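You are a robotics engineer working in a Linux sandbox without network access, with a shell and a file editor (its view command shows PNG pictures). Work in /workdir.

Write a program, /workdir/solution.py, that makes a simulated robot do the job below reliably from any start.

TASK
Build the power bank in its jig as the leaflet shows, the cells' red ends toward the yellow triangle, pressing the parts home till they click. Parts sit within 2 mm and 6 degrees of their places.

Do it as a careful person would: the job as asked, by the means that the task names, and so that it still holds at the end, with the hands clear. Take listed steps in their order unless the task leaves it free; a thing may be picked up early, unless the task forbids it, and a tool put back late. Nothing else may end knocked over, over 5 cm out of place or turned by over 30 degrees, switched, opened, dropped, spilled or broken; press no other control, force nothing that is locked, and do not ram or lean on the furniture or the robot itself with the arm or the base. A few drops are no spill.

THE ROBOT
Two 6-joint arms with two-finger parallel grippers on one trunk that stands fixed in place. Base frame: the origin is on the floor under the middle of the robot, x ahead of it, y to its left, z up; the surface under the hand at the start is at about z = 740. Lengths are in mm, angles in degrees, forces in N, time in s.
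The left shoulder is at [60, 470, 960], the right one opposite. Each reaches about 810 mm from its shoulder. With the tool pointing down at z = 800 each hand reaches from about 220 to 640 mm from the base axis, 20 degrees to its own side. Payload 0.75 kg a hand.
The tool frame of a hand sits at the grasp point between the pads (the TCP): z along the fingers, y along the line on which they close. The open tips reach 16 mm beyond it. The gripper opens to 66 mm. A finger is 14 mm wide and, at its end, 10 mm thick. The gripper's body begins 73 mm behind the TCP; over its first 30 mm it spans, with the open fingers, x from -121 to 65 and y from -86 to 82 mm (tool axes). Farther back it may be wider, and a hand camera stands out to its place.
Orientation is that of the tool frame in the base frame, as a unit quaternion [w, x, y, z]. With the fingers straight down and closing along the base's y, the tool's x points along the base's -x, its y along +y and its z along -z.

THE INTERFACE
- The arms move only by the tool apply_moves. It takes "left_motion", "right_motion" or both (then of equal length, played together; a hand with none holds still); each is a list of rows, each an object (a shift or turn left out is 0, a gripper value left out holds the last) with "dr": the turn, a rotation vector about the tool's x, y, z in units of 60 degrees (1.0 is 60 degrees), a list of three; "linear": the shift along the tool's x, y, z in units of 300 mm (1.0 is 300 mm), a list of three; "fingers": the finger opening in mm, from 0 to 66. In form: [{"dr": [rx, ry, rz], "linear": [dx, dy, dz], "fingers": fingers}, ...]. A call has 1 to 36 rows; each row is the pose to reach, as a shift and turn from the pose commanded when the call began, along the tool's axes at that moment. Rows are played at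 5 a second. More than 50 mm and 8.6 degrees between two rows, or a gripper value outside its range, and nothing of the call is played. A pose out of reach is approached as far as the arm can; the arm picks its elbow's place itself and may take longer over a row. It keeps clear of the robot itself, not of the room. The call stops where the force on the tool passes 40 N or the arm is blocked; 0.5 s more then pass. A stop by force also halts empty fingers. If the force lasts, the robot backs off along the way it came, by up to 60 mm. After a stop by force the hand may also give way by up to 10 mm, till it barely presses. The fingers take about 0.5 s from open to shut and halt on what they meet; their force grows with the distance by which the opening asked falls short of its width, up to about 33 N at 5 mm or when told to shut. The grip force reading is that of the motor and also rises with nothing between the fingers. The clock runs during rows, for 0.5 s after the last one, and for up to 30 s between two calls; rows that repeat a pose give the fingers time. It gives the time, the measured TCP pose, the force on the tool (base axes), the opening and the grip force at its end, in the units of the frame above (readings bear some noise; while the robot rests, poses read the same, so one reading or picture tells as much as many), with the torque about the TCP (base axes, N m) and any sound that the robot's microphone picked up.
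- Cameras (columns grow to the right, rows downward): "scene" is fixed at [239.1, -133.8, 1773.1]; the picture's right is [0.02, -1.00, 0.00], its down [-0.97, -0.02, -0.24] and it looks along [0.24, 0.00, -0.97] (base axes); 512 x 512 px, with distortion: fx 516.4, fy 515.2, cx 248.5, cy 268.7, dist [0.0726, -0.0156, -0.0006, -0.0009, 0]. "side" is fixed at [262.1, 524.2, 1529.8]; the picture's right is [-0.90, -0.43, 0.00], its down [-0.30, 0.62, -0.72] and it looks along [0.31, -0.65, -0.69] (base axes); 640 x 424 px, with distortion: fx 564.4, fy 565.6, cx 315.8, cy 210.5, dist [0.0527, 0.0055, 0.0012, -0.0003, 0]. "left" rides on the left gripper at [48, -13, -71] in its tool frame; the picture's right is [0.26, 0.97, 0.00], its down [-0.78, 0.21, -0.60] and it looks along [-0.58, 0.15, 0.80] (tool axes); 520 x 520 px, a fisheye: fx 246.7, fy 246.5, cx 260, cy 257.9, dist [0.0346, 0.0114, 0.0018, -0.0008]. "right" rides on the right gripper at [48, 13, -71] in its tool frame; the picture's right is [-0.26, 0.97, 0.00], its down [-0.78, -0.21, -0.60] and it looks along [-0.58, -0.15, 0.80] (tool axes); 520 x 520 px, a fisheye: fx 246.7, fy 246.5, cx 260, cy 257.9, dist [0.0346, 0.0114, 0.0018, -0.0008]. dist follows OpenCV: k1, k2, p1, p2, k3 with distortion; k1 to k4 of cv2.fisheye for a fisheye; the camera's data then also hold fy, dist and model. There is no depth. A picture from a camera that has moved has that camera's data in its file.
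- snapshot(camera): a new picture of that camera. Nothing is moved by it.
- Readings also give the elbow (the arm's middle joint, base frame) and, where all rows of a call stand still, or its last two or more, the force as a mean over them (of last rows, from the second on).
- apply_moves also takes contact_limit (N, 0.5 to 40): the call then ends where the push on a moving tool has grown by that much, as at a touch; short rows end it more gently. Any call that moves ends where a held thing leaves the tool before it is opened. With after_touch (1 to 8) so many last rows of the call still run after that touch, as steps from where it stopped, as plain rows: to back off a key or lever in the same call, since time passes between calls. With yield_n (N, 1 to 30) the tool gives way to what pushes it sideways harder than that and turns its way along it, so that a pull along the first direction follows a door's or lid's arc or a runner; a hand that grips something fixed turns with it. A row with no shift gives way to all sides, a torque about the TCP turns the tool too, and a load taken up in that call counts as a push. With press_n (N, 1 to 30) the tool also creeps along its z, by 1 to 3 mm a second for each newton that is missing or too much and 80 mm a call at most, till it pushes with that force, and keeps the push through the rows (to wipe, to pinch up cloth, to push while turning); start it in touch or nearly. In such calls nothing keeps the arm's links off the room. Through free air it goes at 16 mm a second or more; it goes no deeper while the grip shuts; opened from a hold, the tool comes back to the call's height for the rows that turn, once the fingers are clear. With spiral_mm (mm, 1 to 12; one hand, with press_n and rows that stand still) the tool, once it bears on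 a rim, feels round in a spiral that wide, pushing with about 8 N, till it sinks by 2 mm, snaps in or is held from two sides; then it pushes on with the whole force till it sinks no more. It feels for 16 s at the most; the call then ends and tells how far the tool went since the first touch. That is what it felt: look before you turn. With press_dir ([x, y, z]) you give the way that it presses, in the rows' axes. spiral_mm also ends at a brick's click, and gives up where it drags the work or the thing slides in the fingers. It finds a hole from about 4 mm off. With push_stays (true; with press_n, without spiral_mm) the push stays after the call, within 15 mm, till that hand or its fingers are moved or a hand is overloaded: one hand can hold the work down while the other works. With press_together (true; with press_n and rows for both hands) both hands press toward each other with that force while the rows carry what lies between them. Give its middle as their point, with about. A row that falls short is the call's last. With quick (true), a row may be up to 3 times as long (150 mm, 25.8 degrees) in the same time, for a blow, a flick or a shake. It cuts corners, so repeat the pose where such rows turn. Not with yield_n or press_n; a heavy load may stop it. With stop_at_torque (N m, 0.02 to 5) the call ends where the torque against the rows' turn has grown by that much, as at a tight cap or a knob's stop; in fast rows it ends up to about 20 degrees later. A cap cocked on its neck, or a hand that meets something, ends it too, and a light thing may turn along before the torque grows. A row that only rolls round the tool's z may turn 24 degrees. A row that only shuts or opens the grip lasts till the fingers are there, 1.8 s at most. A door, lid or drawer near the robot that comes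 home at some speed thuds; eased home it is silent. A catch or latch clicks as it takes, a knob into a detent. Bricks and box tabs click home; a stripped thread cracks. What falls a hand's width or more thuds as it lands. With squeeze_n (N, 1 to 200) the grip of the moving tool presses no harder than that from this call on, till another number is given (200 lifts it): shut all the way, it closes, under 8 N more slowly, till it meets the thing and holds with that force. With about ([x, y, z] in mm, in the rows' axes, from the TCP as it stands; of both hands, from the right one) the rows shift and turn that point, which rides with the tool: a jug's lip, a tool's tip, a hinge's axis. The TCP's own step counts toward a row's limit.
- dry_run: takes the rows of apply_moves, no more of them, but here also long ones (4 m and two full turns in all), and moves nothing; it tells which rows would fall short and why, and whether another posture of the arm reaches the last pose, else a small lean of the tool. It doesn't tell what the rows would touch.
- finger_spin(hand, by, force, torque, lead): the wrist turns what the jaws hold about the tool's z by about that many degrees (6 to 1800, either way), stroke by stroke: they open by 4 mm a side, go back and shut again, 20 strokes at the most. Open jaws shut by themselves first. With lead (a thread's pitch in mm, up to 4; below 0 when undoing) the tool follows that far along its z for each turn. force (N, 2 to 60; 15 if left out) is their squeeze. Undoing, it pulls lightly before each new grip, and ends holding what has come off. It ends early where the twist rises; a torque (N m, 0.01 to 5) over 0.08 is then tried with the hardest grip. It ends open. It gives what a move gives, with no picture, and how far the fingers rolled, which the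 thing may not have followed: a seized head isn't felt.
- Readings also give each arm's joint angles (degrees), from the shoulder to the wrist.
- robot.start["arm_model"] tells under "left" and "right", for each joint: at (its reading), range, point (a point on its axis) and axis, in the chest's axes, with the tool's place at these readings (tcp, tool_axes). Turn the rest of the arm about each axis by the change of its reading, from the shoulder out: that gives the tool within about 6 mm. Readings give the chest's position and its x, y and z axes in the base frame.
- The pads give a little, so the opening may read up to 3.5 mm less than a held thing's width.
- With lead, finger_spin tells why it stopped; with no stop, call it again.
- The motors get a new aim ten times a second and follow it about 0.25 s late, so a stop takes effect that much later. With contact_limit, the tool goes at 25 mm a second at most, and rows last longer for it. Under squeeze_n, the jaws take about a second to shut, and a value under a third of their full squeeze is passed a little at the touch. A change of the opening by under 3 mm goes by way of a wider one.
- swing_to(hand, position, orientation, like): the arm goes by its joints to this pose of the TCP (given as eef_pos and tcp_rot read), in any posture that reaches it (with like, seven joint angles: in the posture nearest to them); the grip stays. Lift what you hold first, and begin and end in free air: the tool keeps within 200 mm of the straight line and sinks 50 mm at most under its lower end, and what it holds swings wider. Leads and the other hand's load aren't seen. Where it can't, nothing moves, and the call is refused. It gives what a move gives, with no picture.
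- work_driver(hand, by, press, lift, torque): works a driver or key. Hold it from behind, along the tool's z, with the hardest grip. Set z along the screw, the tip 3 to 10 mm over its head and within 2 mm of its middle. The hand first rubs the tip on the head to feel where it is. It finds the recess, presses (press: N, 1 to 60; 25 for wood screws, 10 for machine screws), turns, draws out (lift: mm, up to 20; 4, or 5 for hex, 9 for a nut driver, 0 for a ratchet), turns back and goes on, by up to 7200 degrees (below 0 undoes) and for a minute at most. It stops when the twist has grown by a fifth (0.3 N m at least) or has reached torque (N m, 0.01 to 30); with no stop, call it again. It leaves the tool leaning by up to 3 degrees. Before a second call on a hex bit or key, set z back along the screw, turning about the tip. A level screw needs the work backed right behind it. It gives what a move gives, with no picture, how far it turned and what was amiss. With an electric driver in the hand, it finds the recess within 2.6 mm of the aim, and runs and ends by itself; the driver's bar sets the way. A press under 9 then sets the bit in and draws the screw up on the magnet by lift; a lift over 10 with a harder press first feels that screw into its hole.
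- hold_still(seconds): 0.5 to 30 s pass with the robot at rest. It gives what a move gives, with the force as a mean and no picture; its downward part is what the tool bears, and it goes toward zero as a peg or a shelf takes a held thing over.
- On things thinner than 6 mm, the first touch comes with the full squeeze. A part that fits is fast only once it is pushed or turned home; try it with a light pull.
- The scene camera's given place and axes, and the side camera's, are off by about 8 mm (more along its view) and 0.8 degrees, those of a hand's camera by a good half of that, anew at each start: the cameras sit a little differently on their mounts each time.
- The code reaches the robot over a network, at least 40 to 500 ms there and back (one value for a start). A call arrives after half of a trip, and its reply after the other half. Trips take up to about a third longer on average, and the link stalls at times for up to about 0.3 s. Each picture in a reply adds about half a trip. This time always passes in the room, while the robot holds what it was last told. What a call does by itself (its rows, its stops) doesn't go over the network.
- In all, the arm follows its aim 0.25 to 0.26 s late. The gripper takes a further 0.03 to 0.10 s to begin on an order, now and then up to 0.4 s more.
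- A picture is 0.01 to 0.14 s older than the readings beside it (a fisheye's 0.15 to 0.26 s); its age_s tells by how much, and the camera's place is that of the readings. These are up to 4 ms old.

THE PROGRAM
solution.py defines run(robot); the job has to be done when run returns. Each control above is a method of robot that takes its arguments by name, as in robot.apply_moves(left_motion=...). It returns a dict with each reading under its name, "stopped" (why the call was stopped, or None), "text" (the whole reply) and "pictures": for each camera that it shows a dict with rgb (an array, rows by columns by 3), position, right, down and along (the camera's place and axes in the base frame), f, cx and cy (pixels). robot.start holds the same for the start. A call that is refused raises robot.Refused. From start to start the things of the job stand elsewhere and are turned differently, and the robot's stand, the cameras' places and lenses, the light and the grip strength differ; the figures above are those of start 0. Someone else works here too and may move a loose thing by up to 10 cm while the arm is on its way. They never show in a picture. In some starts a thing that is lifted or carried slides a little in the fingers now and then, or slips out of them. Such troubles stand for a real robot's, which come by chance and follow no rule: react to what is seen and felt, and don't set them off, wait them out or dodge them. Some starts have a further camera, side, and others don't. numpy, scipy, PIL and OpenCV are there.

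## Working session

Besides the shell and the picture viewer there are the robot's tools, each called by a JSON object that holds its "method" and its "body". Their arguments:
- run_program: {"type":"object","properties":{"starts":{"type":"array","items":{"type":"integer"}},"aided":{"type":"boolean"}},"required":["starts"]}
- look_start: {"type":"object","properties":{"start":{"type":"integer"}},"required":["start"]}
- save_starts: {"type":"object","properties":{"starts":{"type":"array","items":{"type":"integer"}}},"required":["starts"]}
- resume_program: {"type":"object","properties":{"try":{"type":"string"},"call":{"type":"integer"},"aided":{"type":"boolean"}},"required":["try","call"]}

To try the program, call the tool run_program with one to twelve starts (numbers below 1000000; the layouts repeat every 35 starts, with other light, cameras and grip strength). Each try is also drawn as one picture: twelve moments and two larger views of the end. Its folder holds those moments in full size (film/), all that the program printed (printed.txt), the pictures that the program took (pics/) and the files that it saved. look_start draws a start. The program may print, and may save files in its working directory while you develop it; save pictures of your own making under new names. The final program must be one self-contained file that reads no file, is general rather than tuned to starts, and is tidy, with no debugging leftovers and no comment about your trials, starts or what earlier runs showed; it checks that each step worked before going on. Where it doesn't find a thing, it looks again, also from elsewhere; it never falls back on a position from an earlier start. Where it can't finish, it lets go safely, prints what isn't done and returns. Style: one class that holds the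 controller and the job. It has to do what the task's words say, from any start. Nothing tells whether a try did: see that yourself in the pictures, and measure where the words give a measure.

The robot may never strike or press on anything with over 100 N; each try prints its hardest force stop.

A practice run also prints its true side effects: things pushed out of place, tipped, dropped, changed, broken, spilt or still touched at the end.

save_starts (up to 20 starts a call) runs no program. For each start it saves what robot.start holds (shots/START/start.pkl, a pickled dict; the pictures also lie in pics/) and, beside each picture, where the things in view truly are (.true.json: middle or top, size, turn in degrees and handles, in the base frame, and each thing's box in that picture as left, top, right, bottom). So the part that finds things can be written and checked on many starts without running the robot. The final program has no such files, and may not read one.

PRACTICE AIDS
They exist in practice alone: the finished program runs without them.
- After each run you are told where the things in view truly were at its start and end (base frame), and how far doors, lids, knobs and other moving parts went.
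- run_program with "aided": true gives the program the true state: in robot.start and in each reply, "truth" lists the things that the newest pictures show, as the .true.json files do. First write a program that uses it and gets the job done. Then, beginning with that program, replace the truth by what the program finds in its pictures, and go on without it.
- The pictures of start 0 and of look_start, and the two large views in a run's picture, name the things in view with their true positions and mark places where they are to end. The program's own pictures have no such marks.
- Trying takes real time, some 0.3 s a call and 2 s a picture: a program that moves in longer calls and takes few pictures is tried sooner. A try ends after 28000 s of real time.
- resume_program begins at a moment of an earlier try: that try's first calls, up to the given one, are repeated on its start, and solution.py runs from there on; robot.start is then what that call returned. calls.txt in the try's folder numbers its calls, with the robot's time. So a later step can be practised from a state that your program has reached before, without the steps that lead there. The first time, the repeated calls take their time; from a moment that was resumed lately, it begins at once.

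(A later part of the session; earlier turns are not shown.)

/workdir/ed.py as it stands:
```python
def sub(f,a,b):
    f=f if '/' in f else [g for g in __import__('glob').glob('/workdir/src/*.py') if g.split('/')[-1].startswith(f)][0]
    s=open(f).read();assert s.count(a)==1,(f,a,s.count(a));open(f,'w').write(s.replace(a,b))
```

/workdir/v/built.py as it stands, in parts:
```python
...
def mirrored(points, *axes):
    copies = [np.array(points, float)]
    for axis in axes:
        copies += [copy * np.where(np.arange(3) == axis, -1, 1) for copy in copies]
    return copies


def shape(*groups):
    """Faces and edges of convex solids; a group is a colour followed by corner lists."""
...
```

```bash
cd /workdir; ./lg 023 3 0 420 | cut -c1-170 | head -150
```

```text
 7 15 overview scene
 7 15 obstacles (372.7 86.5 740.0 h0.1) (387.5 -128.2 740.0 h0.1) [240. -472.]-[550. -360.] [252. -460.]-[538. -372.] [632. -82.]-[849. 329.]
 22 56 calibrate left 6 [-0.26 0.14 -0.21 -1.3 -0.55 3.92 -0.69 0.54 -0.02 5.66 0.99 -10.46 -0.23 -0.38 -0.44]
 41 111 calibrate right 6 [-0.04 0.15 -0.26 -0.18 -0.34 -1.61 0.16 0.01 0.35 2.07 -0.47 2.52 0.11 0.01 0.56]
 44 124 overview scene
 44 124 obstacles (368.1 97.8 740.0 h0.0) (383.1 -116.7 740.0 h-0.0) [235. -457.]-[543. -347.] [247. -445.]-[531. -359.] [627. -93.]-[845. 338.]
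 45 124 overview scene
 51 143 locate lower shell at [331. -9.] 0.76 m1122 (331.5 -8.1 759.4 h-0.1) TRUE(328 -7 760 h0) #1 3.8s
 56 159 locate upper shell at [331. -88.] 0.96 m464 (331.6 -87.4 759.0 h-0.0) TRUE(328 -87 759 h0) #2 2.0s
 61 175 locate cell at [555. -8.] 0.68 m104 (558.6 -4.0 751.3 h30.0) TRUE(556 -3 752 h30 t5) #3 1.1s
 67 193 locate cell at [433. -182.] 0.82 m189 (430.1 -185.6 754.0 h-111.1) TRUE(427 -185 754 h-111) #4 1.0s
 72 210 locate cell at [426. -320.] 0.70 m144 (420.5 -311.9 749.3 h128.2) TRUE(417 -311 749 h128 t56) #5 1.4s
 77 225 locate cell at [319. -174.] 0.75 m164 (325.9 -169.9 753.6 h22.8) TRUE(323 -169 754 h23) #6 1.4s
 83 244 locate port panel at [622. -207.] 0.73 m102 (623.6 -206.5 749.2 h155.1) TRUE(621 -206 749 h155) #7 3.7s
 88 262 locate charge board at [483. -8.] 0.65 m182 (483.4 -8.0 755.1 h0.1) TRUE(480 -7 755 h0) #8 1.9s
 94 276 locate charge board at [224. -398.] 0.24 m-15 (233.4 -376.9 767.8 h-179.4 up-1.00) TRUE(480 -7 755 h0) #9 2.7s
 100 290 locate charge board at [408. -332.] 0.31 m-3 (425.4 -351.8 745.2 h-89.1 up-1.00) TRUE(480 -7 755 h0) #10 2.6s
 106 310 locate torch panel at [617. -320.] 0.85 m131 (615.0 -315.7 749.6 h-82.2) TRUE(612 -315 749 h-82) #11 2.2s
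 112 328 locate indicator at [484. -66.] 0.90 m230 (483.5 -65.8 758.1 h-0.1) TRUE(480 -65 758 h0) #12 2.0s
 117 342 locate window at [484. -156.] 0.86 m78 (483.6 -155.5 754.2 h-0.3) TRUE(480 -155 755 h0) #13 1.8s
 123 362 locate button at [368. -297.] 0.97 m51 (369.6 -297.2 747.0 h138.6) TRUE(366 -297 747 h40) #14 1.8s
 123 362 STEP 0 lower shell cpu 75 mem 223
 123 362 plan lower shell left w47.8 g0.0 take 0.0 lean 0 gap 63.8 leave 0.0 lean 0 rise 0.0 SEAT 0.1s
 128 380 refit lower shell 0.80 1188 [-0.25 -0.07 -0.14 0.06 -0.03 -0.02] (331.6 -8.1 759.3 h-0.0) TRUE(328 -7 760 h0) #15
 130 383 refit lower shell 0.79 2485 [-0.09 -0. -0.14 -0.16 0.07 -0.02] (331.5 -8.1 759.2 h-0.1) TRUE(328 -7 760 h0) #16
 131 388 settle True 1 [0.16 0.12 0.58]
 134 392 held 0.79 1355 gap 47.2 [-0.17 0.05 -0.22 0.13 -0.1 0.1] (331.1 -6.6 778.6 h-0.1) TRUE(328 -6 780 h0) #17
 136 395 held 0.82 1355 gap 47.2 [-0.02 -0.03 0.01 -0.07 -0.02 -0.] (367.5 99.2 791.4 h0.1) TRUE(364 100 792 h0) #18
 138 398 held 0.82 1354 gap 47.2 [-0.01 -0.01 0. 0.01 0.02 -0.] (367.0 98.6 777.3 h-0.2) TRUE(364 100 778 h0 t1) #19
 144 419 settle False 6 [-0.03 0.35 -0.94]
 145 422 release (368.6 98.8 766.6 h-0.0) seat (368.4 98.8 766.0 h-0.0) gap 47.2 [-1.6 3.1 6.4]
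 149 428 refit lower shell 0.82 1253 [-0.23 0.44 0.2 0.15 -0.05 0.03] (368.4 99.2 766.2 h-0.0) TRUE(365 100 767 h0) #20
 149 428 DONE lower shell TRUE(365 100 767 h0)
 149 428 STEP 1 cell cpu 80 mem 223
 149 428 plan cell right w18 g0.7 take 0.0 lean 2 gap 34 leave 0.0 lean 0 rise 0.0 (array([250., 40., 749.]), 180, 'up1.0') 1.5s
 154 447 refit cell 0.75 176 [0.02 -0.19 -0.29 -0.62 -0.23 -0.13] (326.3 -169.9 753.3 h22.7) TRUE(323 -169 754 h23) #21
 156 450 refit cell 0.70 379 [0.2 0.03 -0.35 0. -0.7 0.16] (326.5 -169.8 753.0 h22.8) TRUE(323 -169 754 h23) #22
 160 464 settle True 4 [-0.46 -0.07 -0.47]
 163 468 held 0.57 242 gap 17.7 [-0.53 -0.07 -0.25 0. -1.06 0.16] (326.2 -169.7 775.2 h23.2) TRUE(322 -169 776 h23 t1) #23
 166 478 held 0.61 232 gap 17.7 [-0.77 -0.06 0.74 -0.02 -1.21 0.18] (247.6 39.8 764.8 h179.6) TRUE(245 40 768 h-180 t2) #24
 168 484 release (250.5 41.0 749.2 h179.9) seat (345.2 110.5 770.4 h0.1) gap 17.7 [1.4 4.2 4.8]
 172 490 refit cell 0.70 200 [0.42 -0.34 -1.01 0.11 -1.22 -0.31] (250.9 40.7 748.1 h179.7) TRUE(248 41 749 h-180 t1) #25
 172 490 plan cell left w18 g0.7 take 0.4 lean 8 gap 34 leave 2.1 lean 0 rise 5.2 SEAT 0.5s
 177 508 refit cell 0.85 167 [-0.11 -0.54 -0.35 0.13 1.05 0.28] (250.5 40.3 747.7 h-180.0) TRUE(248 41 749 h-180 t1) #26
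 179 511 refit cell 0.78 363 [-0.01 0.1 0.26 0.16 -0.37 -0.03] (250.5 40.4 748.0 h180.0) TRUE(248 41 749 h-180 t1) #27
 181 519 settle True 2 [0.17 -0.6 0.4]
 184 523 held 0.66 216 gap 17.3 [0.27 0.15 -0.47 -0.04 -0.19 -0.41] (250.6 39.8 769.3 h-179.5 up0.99) TRUE(248 41 770 h-180) #28
 187 532 held 0.58 196 gap 17.3 [-0.68 0.26 1.08 0. -5.3 0.57] (346.2 111.4 797.7 h-0.9) TRUE(342 112 800 h-1 t7) #29
 189 536 held 0.66 195 gap 17.3 [-0.12 0.06 0.26 0. -1.12 0.16] (344.9 111.9 785.4 h-0.0) TRUE(341 112 789 h1 t9) #30
 194 554 settle True 5 [0.19 0.38 -0.69]
 195 557 release (345.2 111.6 775.0 h0.1) seat (344.7 110.7 770.6 h0.1) gap 17.3 [-1.3 4. 4.6]
 199 562 refit cell 0.71 185 [-0.46 -0.5 1.59 -0.93 9.52 0.58] (344.3 109.4 779.4 h0.8 up0.99) TRUE(342 111 779 h2 t12) #31
 199 562 plan cell left w18 g0.0 take 0.6 lean 9 gap 34 leave 2.1 lean 1 rise 5.2 SEAT 0.3s
 201 565 refit cell 0.73 166 [-0.22 0.2 0.81 0.6 1.06 -0.22] (344.0 109.7 780.2 h0.7 up0.98) TRUE(342 111 779 h2 t12) #32
 203 568 refit cell 0.68 354 [-0.31 -0.15 0.07 0.33 -0.01 -0.16] (343.7 109.5 780.3 h0.6 up0.98) TRUE(342 111 779 h2 t12) #33
 206 579 settle True 3 [0.52 0.4 0.02]
 [208] stopped in row 7 (left hand): the held thing left the tool 
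 208 584 RECOVER the left arm was stopped: stopped in row 7 (left hand): the held thing left the tool
 215 598 locate cell at [344. 109.] 0.73 m112 (345.1 110.2 776.8 h-0.1 up0.99) TRUE(342 111 778 h0 t10) #34 2.1s
 218 609 settle True 2 [-0.48 0.38 0.51]
 220 613 push left 4 [-0.77 0.36 7.3] [-3.4 4.2 3.7]
 221 615 push left 8 [-0.66 0.76 6.8] [-1.1 -0.2 8.9]
 222 617 push left 12 [-0.98 1.67 3.5] [4.8 -7.2 13.]
 [223] snap
 223 619 push left 16 [-1.76 2.18 -0.1] [2.4 -4. 16.4]
 224 621 DONE cell TRUE(342 112 771 h-1 t20)
 224 621 STEP 2 cell cpu 100 mem 223
 224 621 plan cell right w18 g0.7 take 0.0 lean 2 gap 34 leave 0.0 lean 0 rise 0.0 (array([248., 42., 749.]), 180, 'up1.0') 2.3s
 229 640 refit cell 0.80 180 [0.12 0.23 -0.63 -0.73 0.58 -0.07] (420.6 -310.9 748.7 h128.2) TRUE(417 -311 749 h128 t56) #35
 231 643 refit cell 0.77 375 [-0.26 0.22 -0.58 0.8 0.45 -0.01] (420.3 -310.7 748.1 h128.2) TRUE(417 -311 749 h128 t56) #36
 232 647 settle True 1 [0.67 0.27 -0.12]
 235 652 held 0.77 251 gap 17.5 [0.09 0.03 -0.71 0.06 1.24 1.17] (419.3 -310.6 771.4 h126.8) TRUE(416 -311 772 h127 t57) #37
 237 657 held 0.63 228 gap 17.5 [-0.04 0.04 -0.2 0.03 -0.14 -0.2] (247.8 41.5 768.2 h-179.6) TRUE(245 42 769 h-178 t57) #38
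 239 664 release (248.0 42.4 749.2 h-179.9) seat (412.9 111.0 770.4 h0.2) gap 17.5 [-6.5 -17.9 4.4]
 243 669 refit cell 0.69 204 [-0.03 -0.03 -0.91 0.09 -1.37 -0.23] (248.0 42.4 748.2 h179.8) TRUE(245 43 749 h-180 t54) #39
 243 669 plan cell left w18 g0.7 take 0.3 lean 1 gap 34 leave 2.1 lean 0 rise 5.2 SEAT 0.5s
 248 687 refit cell 0.80 162 [0.97 -0.45 -0.77 -0.32 0.66 0.29] (248.9 42.0 747.4 h-179.9) TRUE(245 43 749 h-180 t54) #40
 250 690 refit cell 0.77 331 [0.29 0.12 -0.6 -0.04 -0.44 -0.03] (249.2 42.1 746.8 h-180.0) TRUE(245 43 749 h-180 t54) #41
 252 698 settle True 2 [-0.06 -0.18 0.76]
 255 702 held 0.68 202 gap 17.3 [0.8 0.25 -0.92 0. 0.21 0.06] (247.7 43.2 767.9 h-179.9) TRUE(244 44 770 h-180 t53) #42
 259 713 held 0.35 189 gap 17.3 [-0. 0. 0. 0. 0. 0.] (412.0 110.2 799.4 h0.6) TRUE(410 110 801 h2 t53) #43
 261 716 held 0.39 193 gap 17.3 [-0. 0. 0. 0. 0. 0.] (413.3 110.2 788.7 h0.1) TRUE(411 111 791 h2 t53) #44
 265 731 settle True 4 [-0.13 0.05 -0.84]
 266 734 release (412.9 111.1 778.2 h-0.1) seat (412.9 111.2 771.1 h0.1) gap 17.3 [0.6 0.5 5.8]
 270 740 refit cell 0.64 179 [1.52 0.57 2.22 0.54 -6.24 0.41] (414.3 111.7 780.2 h0.5 up0.99) TRUE(410 111 778 h7 t54) #45
 270 740 locate cell at [414. 112.] 0.65 m65 (414.5 111.8 780.5 h0.5 up0.99) TRUE(410 111 778 h7 t54) #46 1.7s
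 270 740 plan cell left w18 g0.0 take 0.3 lean 6 gap 34 leave 2.1 lean 0 rise 5.2 SEAT 0.2s
 272 745 refit cell 0.85 165 [-0.89 0.24 0.63 0.51 -0.01 -0.4] (413.4 112.0 780.9 h0.0 up0.99) TRUE(410 111 778 h7 t54) #47
 274 748 refit cell 0.81 352 [0.26 0.01 0.04 0.17 -0.34 0.13] (413.6 112.0 780.9 h0.1 up0.99) TRUE(410 111 778 h7 t54) #48
 277 760 settle True 3 [0.11 -0.53 -0.]
 280 763 held 0.44 192 gap 17.7 [-0.04 -0.28 1.21 -0.08 0.37 -0.46] (412.0 113.9 799.4 h0.3 up0.99) TRUE(409 114 798 h6 t54) #49
 282 767 held 0.45 179 gap 17.7 [-0.18 -0.01 0.02 -0.04 -0.65 0.18] (412.5 109.9 800.3 h-0.2) TRUE(409 110 799 h-3 t52) #50
 284 771 held 0.48 168 gap 17.7 [-0.06 -0.01 0.08 -0.04 -0.09 0.] (413.3 110.5 790.2 h-0.2) TRUE(410 111 789 h-2 t52) #51
 290 792 settle False 6 [0.1 -0.84 0.64]
 291 796 release (413.6 111.1 778.5 h0.1) seat (412.5 111.0 770.9 h0.1) gap 17.7 [4.6 -3.9 6.]
 295 801 refit cell 0.78 180 [0.73 0.19 0.32 0.8 -0.63 -0.06] (413.4 111.2 778.2 h0.2) TRUE(410 111 777 h-1 t47) #52
 298 810 settle True 2 [0.28 -0.11 1.41]
 300 815 push left 4 [-0.97 1.06 5.76] [4.3 -3.3 5.6]
 301 817 push left 8 [-1.18 2.22 4.75] [6.8 -4.7 10.4]
 [302] snap
 302 819 push left 12 [-1.4 2.83 0.56] [5.2 -3.2 10.6]
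 303 821 DONE cell TRUE(410 112 772 h0 t36)
 303 821 STEP 3 cell cpu 125 mem 223
 303 821 plan cell right w18 g0.7 take 0.5 lean 8 gap 34 leave 5.8 lean 12 rise 9.8 SEAT 1.0s
 307 836 refit cell 0.95 137 [0.03 -0.3 -0.59 0.92 0.06 0.26] (429.8 -184.5 753.4 h-110.7) TRUE(427 -185 754 h-111) #53
 309 838 refit cell 0.92 289 [0. 0.04 -0.49 0.21 -0.62 -0.] (429.8 -184.5 752.9 h-110.7) TRUE(427 -185 754 h-111) #54
 311 846 settle True 2 [-0.21 0.06 1.1]
 314 851 held 0.87 176 gap 17.3 [-0.23 -0.05 -0.36 -0.02 0.15 0.18] (429.6 -184.2 774.4 h-110.4) TRUE(427 -185 776 h-111 t1) #55
 317 858 held 0.74 160 gap 17.3 [-0.19 -0.09 0.22 -0.01 -0.28 0.19] (341.9 90.4 801.0 h-0.3 up0.99) TRUE(340 90 803 h-1 t6) #56
 319 861 held 0.67 150 gap 17.3 [0.02 -0.15 -0.37 0.02 -0.53 -0.19] (343.1 90.4 790.7 h0.5 up0.99) TRUE(341 90 792 h0 t6) #57
 323 875 settle True 4 [-0.24 -0.38 -0.15]
 324 877 release (344.5 88.1 779.4 h0.3 up0.99) seat (343.7 88.8 770.7 h0.1) gap 17.3 [3.2 5.8 3.8]
 328 883 refit cell 0.82 195 [0.29 -1.43 1.41 2.41 -6.97 -0.91] (343.8 87.0 778.3 h-1.1 up0.99) TRUE(342 88 778 h0 t9) #58
 328 883 plan cell left w18 g0.7 take 1.2 lean 13 gap 34 leave 4.6 lean 8 rise 8.9 SEAT 0.9s
 333 902 refit cell 0.87 172 [-0.47 -0.26 0.44 0.11 4.78 1.07] (343.3 86.8 778.8 h-0.0) TRUE(342 88 778 h0 t9) #59
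 335 906 refit cell 0.70 361 [-0.47 -0.2 0.36 -0.38 -0. 0.32] (342.8 86.6 779.1 h0.3) TRUE(342 88 778 h0 t9) #60
 338 917 settle True 3 [0.4 0.41 1.11]
 341 921 held 0.54 178 gap 17.3 [-1.73 0.28 2.31 -0.1 -6.84 0.39] SLID (344.3 89.5 795.3 h-1.4 up0.97) TRUE(341 89 798 h1 t9) #61
 341 921 plan cell left w18 g0.7 take - leave 4.3 lean 11 rise 6.9 SEAT 0.8s
 343 925 held 0.74 165 gap 17.3 [0.18 0.03 -0.13 -0.02 0.09 0.05] (343.8 88.5 800.0 h0.1 up0.99) TRUE(341 88 802 h1 t6) #62
 345 928 held 0.65 164 gap 17.3 [-0.16 0.1 0.14 -0.02 0.21 -0.1] (344.5 88.2 788.0 h0.3 up0.99) TRUE(342 88 790 h1 t6) #63
 347 936 settle True 2 [-0.16 -0.01 0.72]
 348 939 release (343.4 89.7 777.0 h-0.0 up0.99) seat (343.8 88.6 770.5 h0.2) gap 17.3 [-0.7 0.2 4.4]
 352 944 refit cell 0.55 178 [-0.32 -0.63 0.82 1.11 5.68 1.9] (343.4 88.5 778.2 h2.1) TRUE(342 90 778 h2 t20) #64
 352 944 locate cell at [343. 88.] 0.71 m62 (344.4 90.7 775.8 h0.3) TRUE(342 90 778 h2 t20) #65 1.5s
 356 959 settle True 3 [0.73 0.24 0.97]
 358 964 push left 4 [0.2 0.04 6.88] [-0.4 3.4 5.5]
 359 966 push left 8 [0.26 0.76 6.08] [1.6 -0.8 9.2]
 360 967 push left 12 [0.32 1.49 5.68] [-0.4 3.9 12.]
 361 969 push left 16 [0.42 1.69 5.58] [5.6 -7.6 19.6]
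 [362] snap
 362 971 push left 20 [-1.1 3.96 -0.02] [1.9 -1.5 16.2]
 363 974 DONE cell TRUE(342 89 771 h-1 t47)
 363 974 STEP 4 cell cpu 141 mem 223
 363 974 plan cell right w18 g2.8 take 3.8 lean 23 gap 34 leave 4.0 lean 24 rise 0.0 (array([248., 42., 749.]), 0, 'up1.0') 1.6s
 368 989 refit cell 0.72 150 [0.81 0.24 -1.06 0.02 -1.13 -0.11] (558.7 -2.2 750.2 h30.0) TRUE(556 -3 752 h30 t5) #66
 370 992 refit cell 0.68 330 [0.14 0.25 0.01 0.09 -0.28 -0.04] (558.7 -2.0 750.2 h30.0) TRUE(556 -3 752 h30 t5) #67
 371 996 settle True 1 [0.29 0.14 1.01]
 374 1001 held 0.18 187 gap 17.2 [-0.84 -0.03 -0.21 0.07 -0.14 0.21] (556.3 -2.9 761.6 h29.6 up0.97) TRUE(553 -4 763 h29 t5) #68
 377 1010 held 0.00 191 gap 17.2 [0. 0. -0. 0. 0. 0.] (250.4 43.6 780.1 h0.1) TRUE(247 44 782 h0 t10) #69
 380 1020 release (247.6 44.1 778.5 h0.4) seat (412.1 89.0 770.4 h0.1) gap 17.2 [-0.1 -0.1 2.9]
 385 1027 refit cell 0.50 135 [-0.05 -0.15 -0.21 0.13 0.45 0.15] (247.5 43.9 748.9 h0.2) TRUE(246 44 749 h0 t10) #70
 385 1027 locate cell at [248. 44.] 0.51 m30 (248.7 43.8 748.2 h-0.0) TRUE(246 44 749 h0 t10) #71 1.2s
 385 1027 plan cell left w18 g0.7 take 0.0 lean 0 gap 34 leave 4.4 lean 8 rise 8.9 SEAT 0.6s
 391 1050 refit cell 0.70 150 [0.33 -0.06 0.2 0.29 1.36 0.07] (247.9 43.8 749.1 h0.2) TRUE(246 44 749 h0 t10) #72
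 393 1053 refit cell 0.66 331 [-0.14 -0.01 0.53 0.12 0.17 0.11] (247.7 43.8 749.6 h0.3) TRUE(246 44 749 h0 t10) #73
 395 1061 settle True 2 [0.39 0.56 0.07]
 398 1065 held 0.40 192 gap 17.3 [0.22 0.07 -0.18 -0.02 -0.21 -0.4] (246.9 45.3 770.8 h0.9) TRUE(245 46 770 h1 t15) #74
 400 1070 held 0.30 137 gap 17.3 [0.37 0.09 0.46 -0.05 -1.58 0.36] (411.2 89.5 799.4 h-0.4 up0.99) TRUE(410 90 799 h0 t8) #75
 402 1073 held 0.22 132 gap 17.3 [-0.02 0.02 0. -0.03 -0.11 -0.16] (411.9 88.9 788.6 h0.3 up0.99) TRUE(411 89 788 h0 t8) #76
```

```bash
cd /workdir; ./lg 023 3 420 2000 | grep -v -E 'refit|settle' | cut -c1-150 | head -120; ./lg 023 1 | grep -E 'locate' | cut -c1-130 | tail -32
```

```text
 422 1121 locate charge board at [483. -8.] 0.63 m80 (482.6 -7.5 755.2 h0.3) TRUE(480 -7 755 h0) #79 1.6s
 424 1125 locate charge board at [483. -7.] 0.62 m166 (482.6 -7.4 755.6 h0.5) TRUE(480 -7 755 h0) #81 1.8s
 433 1152 held 0.60 276 gap 20.7 [-0.57 0.13 0.1 -0. -0.33 1.27] (481.6 -6.0 770.3 h-0.6) TRUE(479 -6 772 h-1 t3) #82
 435 1157 held 0.74 278 gap 20.7 [0.22 0.09 -0.15 0.2 -0.52 0.64] (296.7 98.4 795.2 h-0.3) TRUE(294 99 796 h-1 t4) #83
 437 1160 held 0.71 277 gap 20.7 [-0.02 0. 0.12 0.18 0.57 0.18] (297.1 99.9 781.5 h0.2) TRUE(295 101 782 h0 t4) #84
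 443 1179 release (298.4 98.6 778.9 h0.1) seat (297.6 99.5 770.0 h0.3) gap 20.6 [0.3 2.1 9.1]
 [452] snap
 452 1201 push left 4 [0.21 -0.49 1.35] [-1.4 2.2 5.9]
 453 1203 DONE charge board TRUE(295 100 771 h0)
 453 1203 STEP 6 indicator cpu 165 mem 223
 453 1203 plan indicator right w20 g0.0 take 0.4 lean 8 gap 36 leave 0.4 lean 8 rise 0.0 (array([252., -42., 750.]), 90, 'up1.0') 0.8s
 466 1237 held 0.73 250 gap 19.4 [-0.32 0.07 -0.95 0.09 -1.2 0.01] (481.3 -66.4 775.0 h0.1) TRUE(479 -67 775 h0 t1) #88
 469 1244 held 0.88 251 gap 19.4 [0.03 0.09 -0.48 -0.12 0.97 0.17] (251.7 -41.0 768.2 h89.8) TRUE(249 -41 769 h90 t1) #89
 471 1250 release (251.3 -42.7 750.3 h90.2) seat (297.7 106.4 773.5 h0.2) gap 19.4 [0.6 0.5 5.3]
 475 1257 plan indicator left w20 g0.0 take 0.0 lean 0 gap 36 leave 0.0 lean 0 rise 0.0 SEAT 0.1s
 489 1292 held 0.88 215 gap 19.5 [0.05 0.1 -0.52 0.05 -0.69 0.07] (251.8 -42.1 767.9 h90.3) TRUE(249 -41 769 h90 t1) #93
 492 1299 held 0.76 212 gap 19.5 [0.28 -0.04 -0.4 0.02 -0.21 0.02] (299.0 105.3 794.4 h0.4) TRUE(297 106 795 h0 t1) #94
 494 1302 held 0.86 214 gap 19.5 [0.01 0. -0.04 -0.01 0.46 -0.03] (297.4 105.3 780.0 h0.1) TRUE(295 106 780 h0) #95
 [496] snap, pop
 497 1311 release (297.8 105.5 775.2 h0.3) seat (297.4 105.8 774.2 h0.2) gap 19.5 [1.4 -2.2 5.9]
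 501 1316 DONE indicator TRUE(295 108 776 h0)
 501 1316 STEP 7 button cpu 173 mem 223
 501 1316 plan button right w9 g0.0 take 0.4 lean 8 gap 25 leave 1.0 lean 8 rise 0.0 SEAT 0.1s
 513 1348 held 0.90 30 gap 7.8 [0.46 0.01 0.45 0.09 -1.09 -0.01] (367.0 -297.3 769.5 h-70.9) TRUE(364 -297 771 h40) #99
 516 1357 held 0.74 24 gap 7.7 [0.13 -0.03 0.19 0.05 -0.67 -0.01] (298.8 88.2 798.5 h59.9) TRUE(296 88 801 h170 t1) #100
 518 1360 held 0.64 24 gap 7.7 [0.01 -0.04 0.05 0.08 -0.05 -0.02] (297.6 88.5 787.3 h60.0) TRUE(295 88 790 h170 t2) #101
 [519] snap
 520 1367 release (298.8 89.4 777.0 h60.4) seat (297.7 87.6 776.5 h0.2) gap 7.9 [-6.5 -14.2 4.]
 524 1373 locate button at [297. 88.] 0.66 m17 (297.8 88.4 776.4 h-0.1) TRUE(296 89 778 h170) #103 1.8s
 524 1373 DONE button TRUE(296 89 778 h170)
 524 1373 STEP 8 torch panel cpu 180 mem 223
 524 1373 plan torch panel right w6 g0.0 take 0.0 lean 0 gap 22 leave 0.0 lean 0 rise 0.0 (array([248., 42., 749.]), 60, 'up1.0') 0.7s
 527 1383 locate torch panel at [614. -315.] 0.63 m30 (614.3 -314.5 749.5 h-82.2) TRUE(612 -315 749 h-82) #105 1.8s
 529 1387 locate torch panel at [614. -314.] 0.69 m59 (614.8 -315.3 749.1 h98.0) TRUE(612 -315 749 h-82) #107 2.3s
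 529 1387 plan torch panel right w6 g0.0 take 0.2 lean 5 gap 22 leave 0.0 lean 0 rise 0.0 (array([246., 42., 749.]), 60, 'up1.0') 0.7s
 531 1392 locate torch panel at [615. -316.] 0.78 m60 (615.7 -316.0 748.6 h98.1 up0.99) TRUE(612 -315 749 h-82) #109 2.2s
 533 1396 locate torch panel at [615. -316.] 0.48 m49 (614.7 -316.1 748.5 h98.1 up0.99) TRUE(612 -315 749 h-82) #111 1.7s
 541 1419 held 0.38 89 gap 5.0 [0. 0. 0. 0. 0. 0.] (612.8 -316.3 764.7 h98.6 up0.99) TRUE(610 -316 766 h-82 t8) #112
 544 1428 held 0.37 86 gap 5.0 [0. 0. 0. 0. 0. 0.] (244.4 43.3 768.8 h59.9) TRUE(242 44 772 h-120 t2) #113
 546 1435 release (247.4 42.3 749.6 h60.1) seat (451.8 99.8 770.8 h0.1) gap 5.0 [-0.4 0.5 5.6]
 550 1441 locate torch panel at [247. 43.] 0.57 m40 (246.7 41.7 748.3 h59.6) TRUE(245 43 749 h-120) #115 2.1s
 550 1441 plan torch panel left w38.7 g3.0 take 0.2 lean 5 gap 54.7 leave 0.4 lean 0 rise 1.1 SEAT 0.2s
 563 1479 held 0.74 106 gap 38.1 [-0.34 0.03 -0.22 0.13 -2.67 -0.26] (246.8 43.2 770.3 h60.6) TRUE(244 44 771 h-120) #118
 566 1485 held 0.57 93 gap 38.1 [0.26 -0. -0.27 -0.14 -1.07 0.11] (452.0 100.9 801.3 h-0.2) TRUE(450 101 802 h179) #119
 568 1488 held 0.87 97 gap 38.1 [0.05 -0.11 -0.13 0.05 -0.4 0.11] (452.7 100.2 787.3 h-0.3) TRUE(451 101 788 h179 t1) #120
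 575 1513 release (452.7 99.4 772.8 h0.2) seat (451.9 99.7 770.7 h0.1) gap 38.1 [-11.1 11.2 3.5]
 585 1535 push left 4 [-0.4 -0.02 1.23] [4. -3.4 5.4]
 586 1537 push left 8 [-1.1 0.31 0.12] [0.6 -0.3 12.]
 587 1539 push left 12 [-1.05 0.36 -0.06] [13.3 -12.1 17.4]
 588 1541 push left 16 [-1.15 0.35 -0.06] [-5.7 4.8 17.5]
 589 1543 push left 20 [-1.15 0.46 -0.06] [0.6 -0.7 22.4]
 590 1544 push left 24 [-1.25 0.56 -0.16] [7.8 -7.2 27.2]
 591 1546 push left 28 [-1.45 0.56 -0.26] [13.2 -12.7 32.2]
 [592] stopped in row 3 (left hand): the force on the tool passed its limit at 40 N (the readings are from after the stop) 
 592 1548 RECOVER the left arm was stopped: stopped in row 3 (left hand): the force on the tool passed its limit at 40 N (the readings are from after 
 600 1565 push left 4 [-0.42 -0.53 0.13] [5.2 -4.1 5.5]
 601 1567 push left 8 [-0.3 0.31 -0.18] [7.2 -7.6 13.4]
 602 1569 push left 12 [-0.48 0.35 -0.16] [-5.8 4.8 16.7]
 603 1571 push left 16 [-0.48 0.45 -0.16] [1.2 -2. 19.9]
 604 1573 push left 20 [-0.48 0.45 -0.26] [8.8 -8. 25.3]
 605 1575 push left 24 [-0.46 0.59 -0.37] [16.1 -16.6 29.1]
 [606] stopped in row 5 (left hand): the force on the tool passed its limit at 40 N (the readings are from after the stop) 
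 606 1576 RECOVER the left arm was stopped: stopped in row 5 (left hand): the force on the tool passed its limit at 40 N (the readings are from after 
 611 1585 overview scene
 611 1585 plan torch panel left w38.7 g3.0 take 0.9 lean 8 gap 54.7 leave 0.9 lean 8 rise 0.0 SEAT 0.2s
 614 1594 locate torch panel at [452. 101.] 0.71 m30 (451.3 100.5 770.9 h-179.8) TRUE(449 101 771 h-180) #123 2.6s
 614 1594 plan torch panel left w38.7 g3.0 take 1.4 lean 7 gap 54.7 leave 0.9 lean 8 rise 0.0 SEAT 0.2s
 623 1614 held 0.31 98 gap 38.5 [0.02 -0.05 0.03 -0.03 0.19 -0.15] (451.0 102.6 788.9 h-179.8) TRUE(449 103 790 h-180 t1) #126
 626 1624 held 0.57 69 gap 38.5 [0.29 -0.12 -0.27 -0.05 -0.69 -0.13] (451.1 99.7 798.0 h-0.1) TRUE(449 100 799 h0 t1) #127
 628 1627 held 0.75 104 gap 38.5 [0.1 -0.06 -0.28 0.04 0.46 -0.02] (451.9 98.7 788.5 h0.3) TRUE(450 100 789 h0 t1) #128
 634 1649 release (455.0 96.7 779.4 h0.2) seat (451.8 99.1 770.6 h0.3) gap 38.5 [-10.3 8.7 10.1]
 638 1654 locate torch panel at [453. 100.] 0.53 m17 (447.9 100.0 771.4 h-2.1) TRUE(448 99 777 h-5 t27) #130 2.4s
 647 1684 push left 4 [0.09 -1.43 6.98] [-4.3 5.3 9.1]
 648 1685 push left 8 [0.1 -1.43 6.48] [11.3 -12.3 15.7]
 649 1687 push left 12 [-0.11 -1.23 6.68] [-7.5 6.1 16.1]
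 650 1689 push left 16 [-0.12 -1.16 6.09] [0.3 -0.9 19.8]
 651 1691 push left 20 [-0.09 -1.25 5.99] [-1.7 1.3 22.5]
 [652] stopped in row 6 (left hand): the force on the tool passed its limit at 40 N (the readings are from after the stop) 
 652 1693 RECOVER the left arm was stopped: stopped in row 6 (left hand): the force on the tool passed its limit at 40 N (the readings are from after 
 663 1720 push left 4 [0.07 -0.33 6.88] [-7.2 6.8 9.2]
 664 1722 push left 8 [-0.02 -0.36 6.39] [6.7 -7.2 17.1]
 665 1724 push left 12 [0.31 -0.65 5.99] [12.8 -11.7 19.8]
 666 1726 push left 16 [0.21 -0.45 5.99] [3.4 -3.1 21.1]
 667 1728 push left 20 [0.09 -0.29 5.9] [-9.6 8.9 21.8]
 668 1729 push left 24 [0.19 -0.39 5.7] [-3.7 4. 26.8]
 [669] stopped in row 6 (left hand): the force on the tool passed its limit at 40 N (the readings are from after the stop) 
 669 1731 RECOVER the left arm was stopped: stopped in row 6 (left hand): the force on the tool passed its limit at 40 N (the readings are from after 
 674 1740 overview scene
 674 1740 plan torch panel left w38.7 g3.0 take 0.2 lean 6 gap 54.7 leave 0.8 lean 8 rise 0.0 SEAT 0.2s
 677 1749 locate torch panel at [453. 100.] 0.72 m73 (451.5 98.3 779.5 h1.7 up0.40) TRUE(447 98 777 h-5 t28) #132 3.3s
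 677 1749 plan torch panel left w38.7 g4.0 take 4.9 lean 26 gap 54.7 leave 11.1 lean 40 rise 0.0 (array([434., 0., 754.]), 180, 'up1.0') 2.1s
 679 1759 locate torch panel at [450. 98.] 0.59 m35 (452.3 98.3 779.2 h2.6 up-0.48) TRUE(447 98 777 h-5 t28) #134 2.9s
 681 1764 locate torch panel at [450. 98.] 0.58 m76 (452.2 98.1 778.1 h4.0 up0.48) TRUE(447 98 777 h-5 t28) #136 3.8s
 689 1790 held 0.43 140 gap 38.0 [2.25 0.2 2.78 -0.08 -10.75 -0.39] SLID (451.4 98.0 796.4 h0.7 up0.60) TRUE(447 99 798 h-5 t28) #137
 689 1790 plan torch panel left w38.7 g4.0 take - leave 6.5 lean 29 rise 0.0 (array([246., 42., 749.]), -120, 'up1.0') 1.7s
 693 1806 held 0.87 145 gap 38.1 [1.91 0.04 -1.53 -1.84 -25.22 -0.63] SLID (246.4 41.2 783.3 h-118.5 up0.91) TRUE(244 42 783 h-116 t27) #138
 693 1806 plan torch panel left w38.7 g4.0 take - leave 0.3 lean 4 rise 0.0 SEAT 0.1s
 698 1823 held 0.66 158 gap 38.1 [0.12 0.09 -0.05 -0.25 -1.32 -0.22] (451.1 98.8 805.8 h0.6) TRUE(449 99 807 h2 t3) #139
 700 1826 held 0.70 158 gap 38.1 [-0.01 -0.01 0.1 -0.21 -0.2 -0.02] (453.3 98.1 793.1 h0.1) TRUE(451 99 794 h1 t2) #140
 706 1848 release (451.8 100.2 771.6 h0.2) seat (452.0 99.0 771.2 h0.2) gap 38.1 [5.4 -5.4 3.9]
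 [719] snap
 719 1877 push left 4 [-0.63 0.43 0.21] [0.2 -0.3 4.8]
 720 1880 DONE torch panel TRUE(450 100 771 h-1)
 720 1880 STEP 9 port panel cpu 237 mem 223
 720 1880 plan port panel right w6 g0.0 take 1.7 lean 16 gap 22 leave 1.8 lean 16 rise 0.0 (array([246., 42., 749.]), 90, 'up1.0') 0.8s
 728 1902 locate port panel at [623. -205.] 0.72 m91 (622.3 -204.6 749.8 h155.6 up0.99) TRUE(621 -206 749 h155) #144 3.6s
 739 1933 held 0.73 64 gap 5.2 [0.07 0.2 -0.04 -1.01 0.54 0.06] SLID (621.1 -206.5 766.5 h155.4 up0.99) TRUE(619 -207 767 h155 t4) #145
 739 1933 plan port panel right w6 g0.0 take - leave 1.8 lean 16 rise 0.0 (array([246., 42., 749.]), 60, 'up1.0') 0.9s
 743 1949 held 0.77 66 gap 5.2 [-0.09 -0.04 -0.04 -0.74 0.18 -0.25] (246.9 40.5 769.3 h59.8) TRUE(244 41 771 h60 t2) #146
 745 1955 release (246.1 44.8 752.7 h60.0) seat (282.5 99.0 770.7 h0.2) gap 5.2 [-0.6 0.1 5.]
 749 1961 locate port panel at [246. 45.] 0.81 m83 (246.1 45.1 749.0 h59.9) TRUE(243 45 749 h60) #148 2.8s
 749 1961 plan port panel left w38.7 g3.0 take 0.1 lean 4 gap 54.7 leave 0.0 lean 0 rise 0.0 SEAT 0.1s
 763 2001 held 0.91 176 gap 38.0 [0.34 0.19 0.36 0.05 0.84 -0.14] (244.8 45.1 768.0 h60.2) TRUE(243 45 769 h60) #151
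 765 2006 held 0.85 163 gap 38.0 [-0.19 0.11 0.22 -0.02 0.28 -0.04] (283.5 98.4 803.6 h0.4) TRUE(281 99 805 h0 t1) #152
 767 2009 held 0.86 173 gap 38.0 [-0.11 0.06 0.24 -0.06 -0.18 -0.02] (282.0 98.0 789.3 h0.5) TRUE(279 98 791 h0 t1) #153
 771 2025 release (282.9 99.6 770.6 h0.5) seat (282.0 99.0 771.2 h0.3) gap 38.0 [1. -0.7 6.1]
 [781] snap
 781 2047 push left 4 [0.06 1.07 -0.51] [2.4 -5.3 8.2]
 782 2050 DONE port panel TRUE(280 100 771 h0)
 782 2050 STEP 10 upper shell cpu 253 mem 223
 556 1638 locate charge board at [530. -51.] 0.58 m155 (530.2 -51.2 756.0 h0.6) TRUE(523 -60 755 h0) #105 2.0s
 561 1657 locate charge board at [437. -24.] 0.04 m-65 (428.9 -51.0 755.0 h-88.6 up-1.00) TRUE(523 -60 755 h0) #106 1.9s
 566 1674 locate charge board at [356. -384.] 0.42 m11 (353.2 -395.9 743.8 h-89.4 up-1.00) TRUE(523 -60 755 h0) #107 2.9s
 568 1684 locate charge board at [530. -51.] 0.41 m33 (530.6 -51.6 756.3 h0.4) TRUE(523 -60 755 h0) #109 2.9s
 575 1703 locate charge board at [530. -51.] 0.58 m150 (530.2 -51.3 755.6 h0.7) TRUE(523 -60 755 h0) #110 2.5s
 584 1733 locate charge board at [444. -20.] 0.14 m-33 (426.7 -45.6 754.7 h89.0 up-1.00) TRUE(523 -60 755 h0) #111 2.6s
 589 1751 locate charge board at [359. -384.] 0.49 m16 (359.7 -395.8 743.6 h-89.5 up-1.00) TRUE(523 -60 755 h0) #112 2.7s
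 592 1761 locate charge board at [530. -51.] 0.39 m29 (530.6 -51.4 755.6 h0.3) TRUE(523 -60 755 h0) #114 2.3s
 603 1794 locate charge board at [530. -51.] 0.55 m138 (530.4 -51.4 755.9 h0.4) TRUE(523 -60 755 h0) #115 2.3s
 609 1815 locate charge board at [438. -23.] 0.14 m-39 (429.0 -46.4 753.5 h-89.5 up-1.00) TRUE(523 -60 755 h0) #116 1.9s
 614 1832 locate charge board at [360. -384.] 0.50 m16 (363.2 -395.8 743.6 h90.5 up-1.00) TRUE(523 -60 755 h0) #117 2.8s
 617 1843 locate charge board at [530. -51.] 0.40 m28 (530.8 -51.2 756.3 h0.4) TRUE(523 -60 755 h0) #119 2.3s
 624 1862 locate charge board at [530. -51.] 0.57 m148 (530.2 -51.2 755.9 h0.6) TRUE(523 -60 755 h0) #120 2.4s
 633 1891 locate charge board at [444. -20.] 0.13 m-37 (425.5 -45.6 754.5 h-91.2 up-1.00) TRUE(523 -60 755 h0) #121 2.1s
 638 1908 locate charge board at [360. -384.] 0.50 m16 (362.1 -395.7 743.1 h90.5 up-1.00) TRUE(523 -60 755 h0) #122 2.7s
 641 1919 locate charge board at [530. -51.] 0.42 m36 (530.9 -51.5 756.1 h0.6) TRUE(523 -60 755 h0) #124 2.3s
 652 1951 locate charge board at [530. -51.] 0.57 m144 (530.4 -51.1 755.9 h0.8) TRUE(523 -60 755 h0) #125 2.2s
 658 1972 locate charge board at [438. -23.] 0.14 m-42 (429.0 -46.6 753.7 h-89.3 up-1.00) TRUE(523 -60 755 h0) #126 2.1s
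 663 1989 locate charge board at [362. -384.] 0.42 m10 (362.2 -395.8 743.4 h90.5 up-1.00) TRUE(523 -60 755 h0) #127 2.8s
 665 1998 locate charge board at [530. -51.] 0.42 m35 (530.6 -51.7 756.2 h0.0) TRUE(523 -60 755 h0) #129 2.3s
 672 2017 locate charge board at [530. -51.] 0.58 m153 (530.5 -51.2 755.8 h0.8) TRUE(523 -60 755 h0) #130 2.4s
 681 2046 locate charge board at [438. -24.] 0.15 m-38 (429.1 -46.6 753.3 h-89.1 up-1.00) TRUE(523 -60 755 h0) #131 1.9s
 686 2064 locate charge board at [363. -384.] 0.50 m16 (364.0 -395.9 743.5 h90.5 up-1.00) TRUE(523 -60 755 h0) #132 2.8s
 689 2074 locate charge board at [531. -51.] 0.45 m43 (531.0 -51.6 756.5 h0.3) TRUE(523 -60 755 h0) #134 2.1s
 700 2107 locate charge board at [531. -51.] 0.59 m156 (530.5 -51.2 755.8 h0.7) TRUE(523 -60 755 h0) #135 2.3s
 705 2126 locate charge board at [443. -23.] 0.16 m-29 (420.5 -46.1 754.2 h90.1 up-1.00) TRUE(523 -60 755 h0) #136 2.0s
 710 2144 locate charge board at [363. -384.] 0.51 m18 (364.5 -395.6 743.4 h-89.5 up-1.00) TRUE(523 -60 755 h0) #137 2.7s
 713 2155 locate charge board at [530. -51.] 0.42 m36 (531.1 -51.4 756.3 h0.6) TRUE(523 -60 755 h0) #139 2.2s
 720 2173 locate charge board at [530. -51.] 0.59 m158 (530.3 -51.1 755.8 h0.5) TRUE(523 -60 755 h0) #140 2.4s
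 729 2203 locate charge board at [439. -23.] 0.14 m-42 (429.2 -46.5 753.7 h90.5 up-1.00) TRUE(523 -60 755 h0) #141 1.9s
 734 2220 locate charge board at [365. -384.] 0.51 m18 (365.2 -395.8 743.3 h-89.4 up-1.00) TRUE(523 -60 755 h0) #142 2.2s
 737 2230 locate charge board at [530. -51.] 0.43 m38 (531.1 -51.2 756.1 h0.8) TRUE(523 -60 755 h0) #144 2.0s
```

```bash
cd /workdir; cp -r src src_old2; ./py - <<'EOF'
from ed import sub
# 1 trunk
sub('f_',"box(-22, 29, -50, 50, -73, -38)","box(-22, 29, -61, 61, -73, -38)")
sub('f_',"MARGINS = (0.5, 1.5, 3.5, 8.0)\n","MARGINS = (0.5, 1.5, 3.5, 8.0)\nTRUNK_FRONT, TRUNK_TOP = 189.0, 822.0\n")
sub('f_','''    """Height maps of bodies, each grown sideways by one of the margins."""
    heights = np.full((1320, 1840), TABLE, np.float32)
''','''    """Height maps of bodies and of the robot's trunk, each grown sideways by one of the margins."""
    heights = np.full((1320, 1840), TABLE, np.float32)
    heights[:int((TRUNK_FRONT - CORNER[0]) / GRAIN)] = TRUNK_TOP
''')
# 6 cell model
sub('c_','''CELL = shape((GREEN, rod((9, -32.3), (9, 25), axis=0)), (RED, rod((9, 25), (9, 32.3), axis=0)),
             (GREY, *mirrored(rod((8.2, 32.3), (8.2, 32.35), axis=0), 0)))''',
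'''CELL = shape((GREEN, rod((8.75, -32.3), (8.75, 25), axis=0)), (RED, rod((8.75, 25), (8.75, 32.3), axis=0)),
             (WOOD, rod((4.3, 32.3), (4.3, 32.35), axis=0), rod((8.7, -32.35), (8.7, -32.3), axis=0)))''')
sub('h_',"GOOD_MATCH, POOR_MATCH = 0.65, 0.45","SURE_MATCH, GOOD_MATCH, POOR_MATCH = 0.65, 0.52, 0.35")
sub('f_','("window", -69.2, 6.85, 21.7)','("window", -69.2, 6.85, 23.3)')
EOF
cat ev1.py | head -50; grep -n "POOR_MATCH\|GOOD_MATCH" src/*.py
```

```text
from lib.exp import *
import collections
DATA=pickle.load(open('/workdir/scratch/fits.pkl','rb'))
def setup(d):
    v=Record(**vars(d.view));v.rgb=cv2.imdecode(v.rgb,1);v.tones=D.tones_of(v.rgb) if hasattr(D,'tones_of') else v.rgb.astype(np.float32)@OPPONENT.T;v.fingers=finger_bodies(d.tool,d.gap)
    o=[body(JIG,d.jig),body(TRAY,d.tray)]+[body(KINDS[n].model,p) for n,p in d.parts]+[body(CRADLES,d.tray),body(DESK,np.eye(4))]
    return v,[body(KINDS[d.name].model,d.pose)],o
def evaluate(neg=True,only=None):
    R=collections.defaultdict(list);rng=np.random.default_rng(0)
    for d in DATA:
        if only and d.name not in only:continue
        v,g,o=setup(d)
        f=D.fit([v],g,o,d.handle,spread(2,1,1.5,1,3,1.5),0,(7,4,3,2));d.f=f.score;d.step=f.step;w=0
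        if neg and d.kind=='refit':
            a=rng.uniform(0,6.28);e=np.linalg.norm(g[0].model.high)*1.2+8;p=shift(e*np.cos(a),e*np.sin(a))@spun(d.pose,rng.uniform(30,150))
            w=D.fit([v],[body(g[0].model,p)],o,shift(*p[:3,3]),spread(4,4,1,2,2,5),6,(8,5,3,2)).score
        R[d.name,d.kind].append((f.score,w))
    for k in sorted(R):
        r=np.array(R[k]);print('%-13s %-5s n%2d min %.2f q25 %.2f med %.2f'%(*k,len(r),r[:,0].min(),np.quantile(r[:,0],.25),np.median(r[:,0])),'| neg max %.2f med %.2f'%(r[:,1].max(),np.median(r[:,1])) if r[:,1].max() else '')
if __name__=='__main__':
    evaluate()
    print([(d.tag,round(d.f,2),six(twist(d.step)).round(1).tolist()) for d in DATA if d.f<.35][:14])
src/h_control.py:6:SURE_MATCH, GOOD_MATCH, POOR_MATCH = 0.65, 0.52, 0.35
src/i_sight.py:287:            if best.score > (GOOD_MATCH if len(tried) < 3 else POOR_MATCH):
src/i_sight.py:289:        if best.score < POOR_MATCH:
src/k_job.py:7:        if found.score > POOR_MATCH:
src/k_job.py:17:        if score < GOOD_MATCH:
src/k_job.py:19:            if found.score > max(score + 0.08, POOR_MATCH):
src/k_job.py:21:            elif score < POOR_MATCH:
src/k_job.py:32:        if best.score < GOOD_MATCH:
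src/k_job.py:37:        if best.score > POOR_MATCH:
src/k_job.py:61:                    thing.pose = found.motion @ thing.pose if found.score > POOR_MATCH else thing.pose
```

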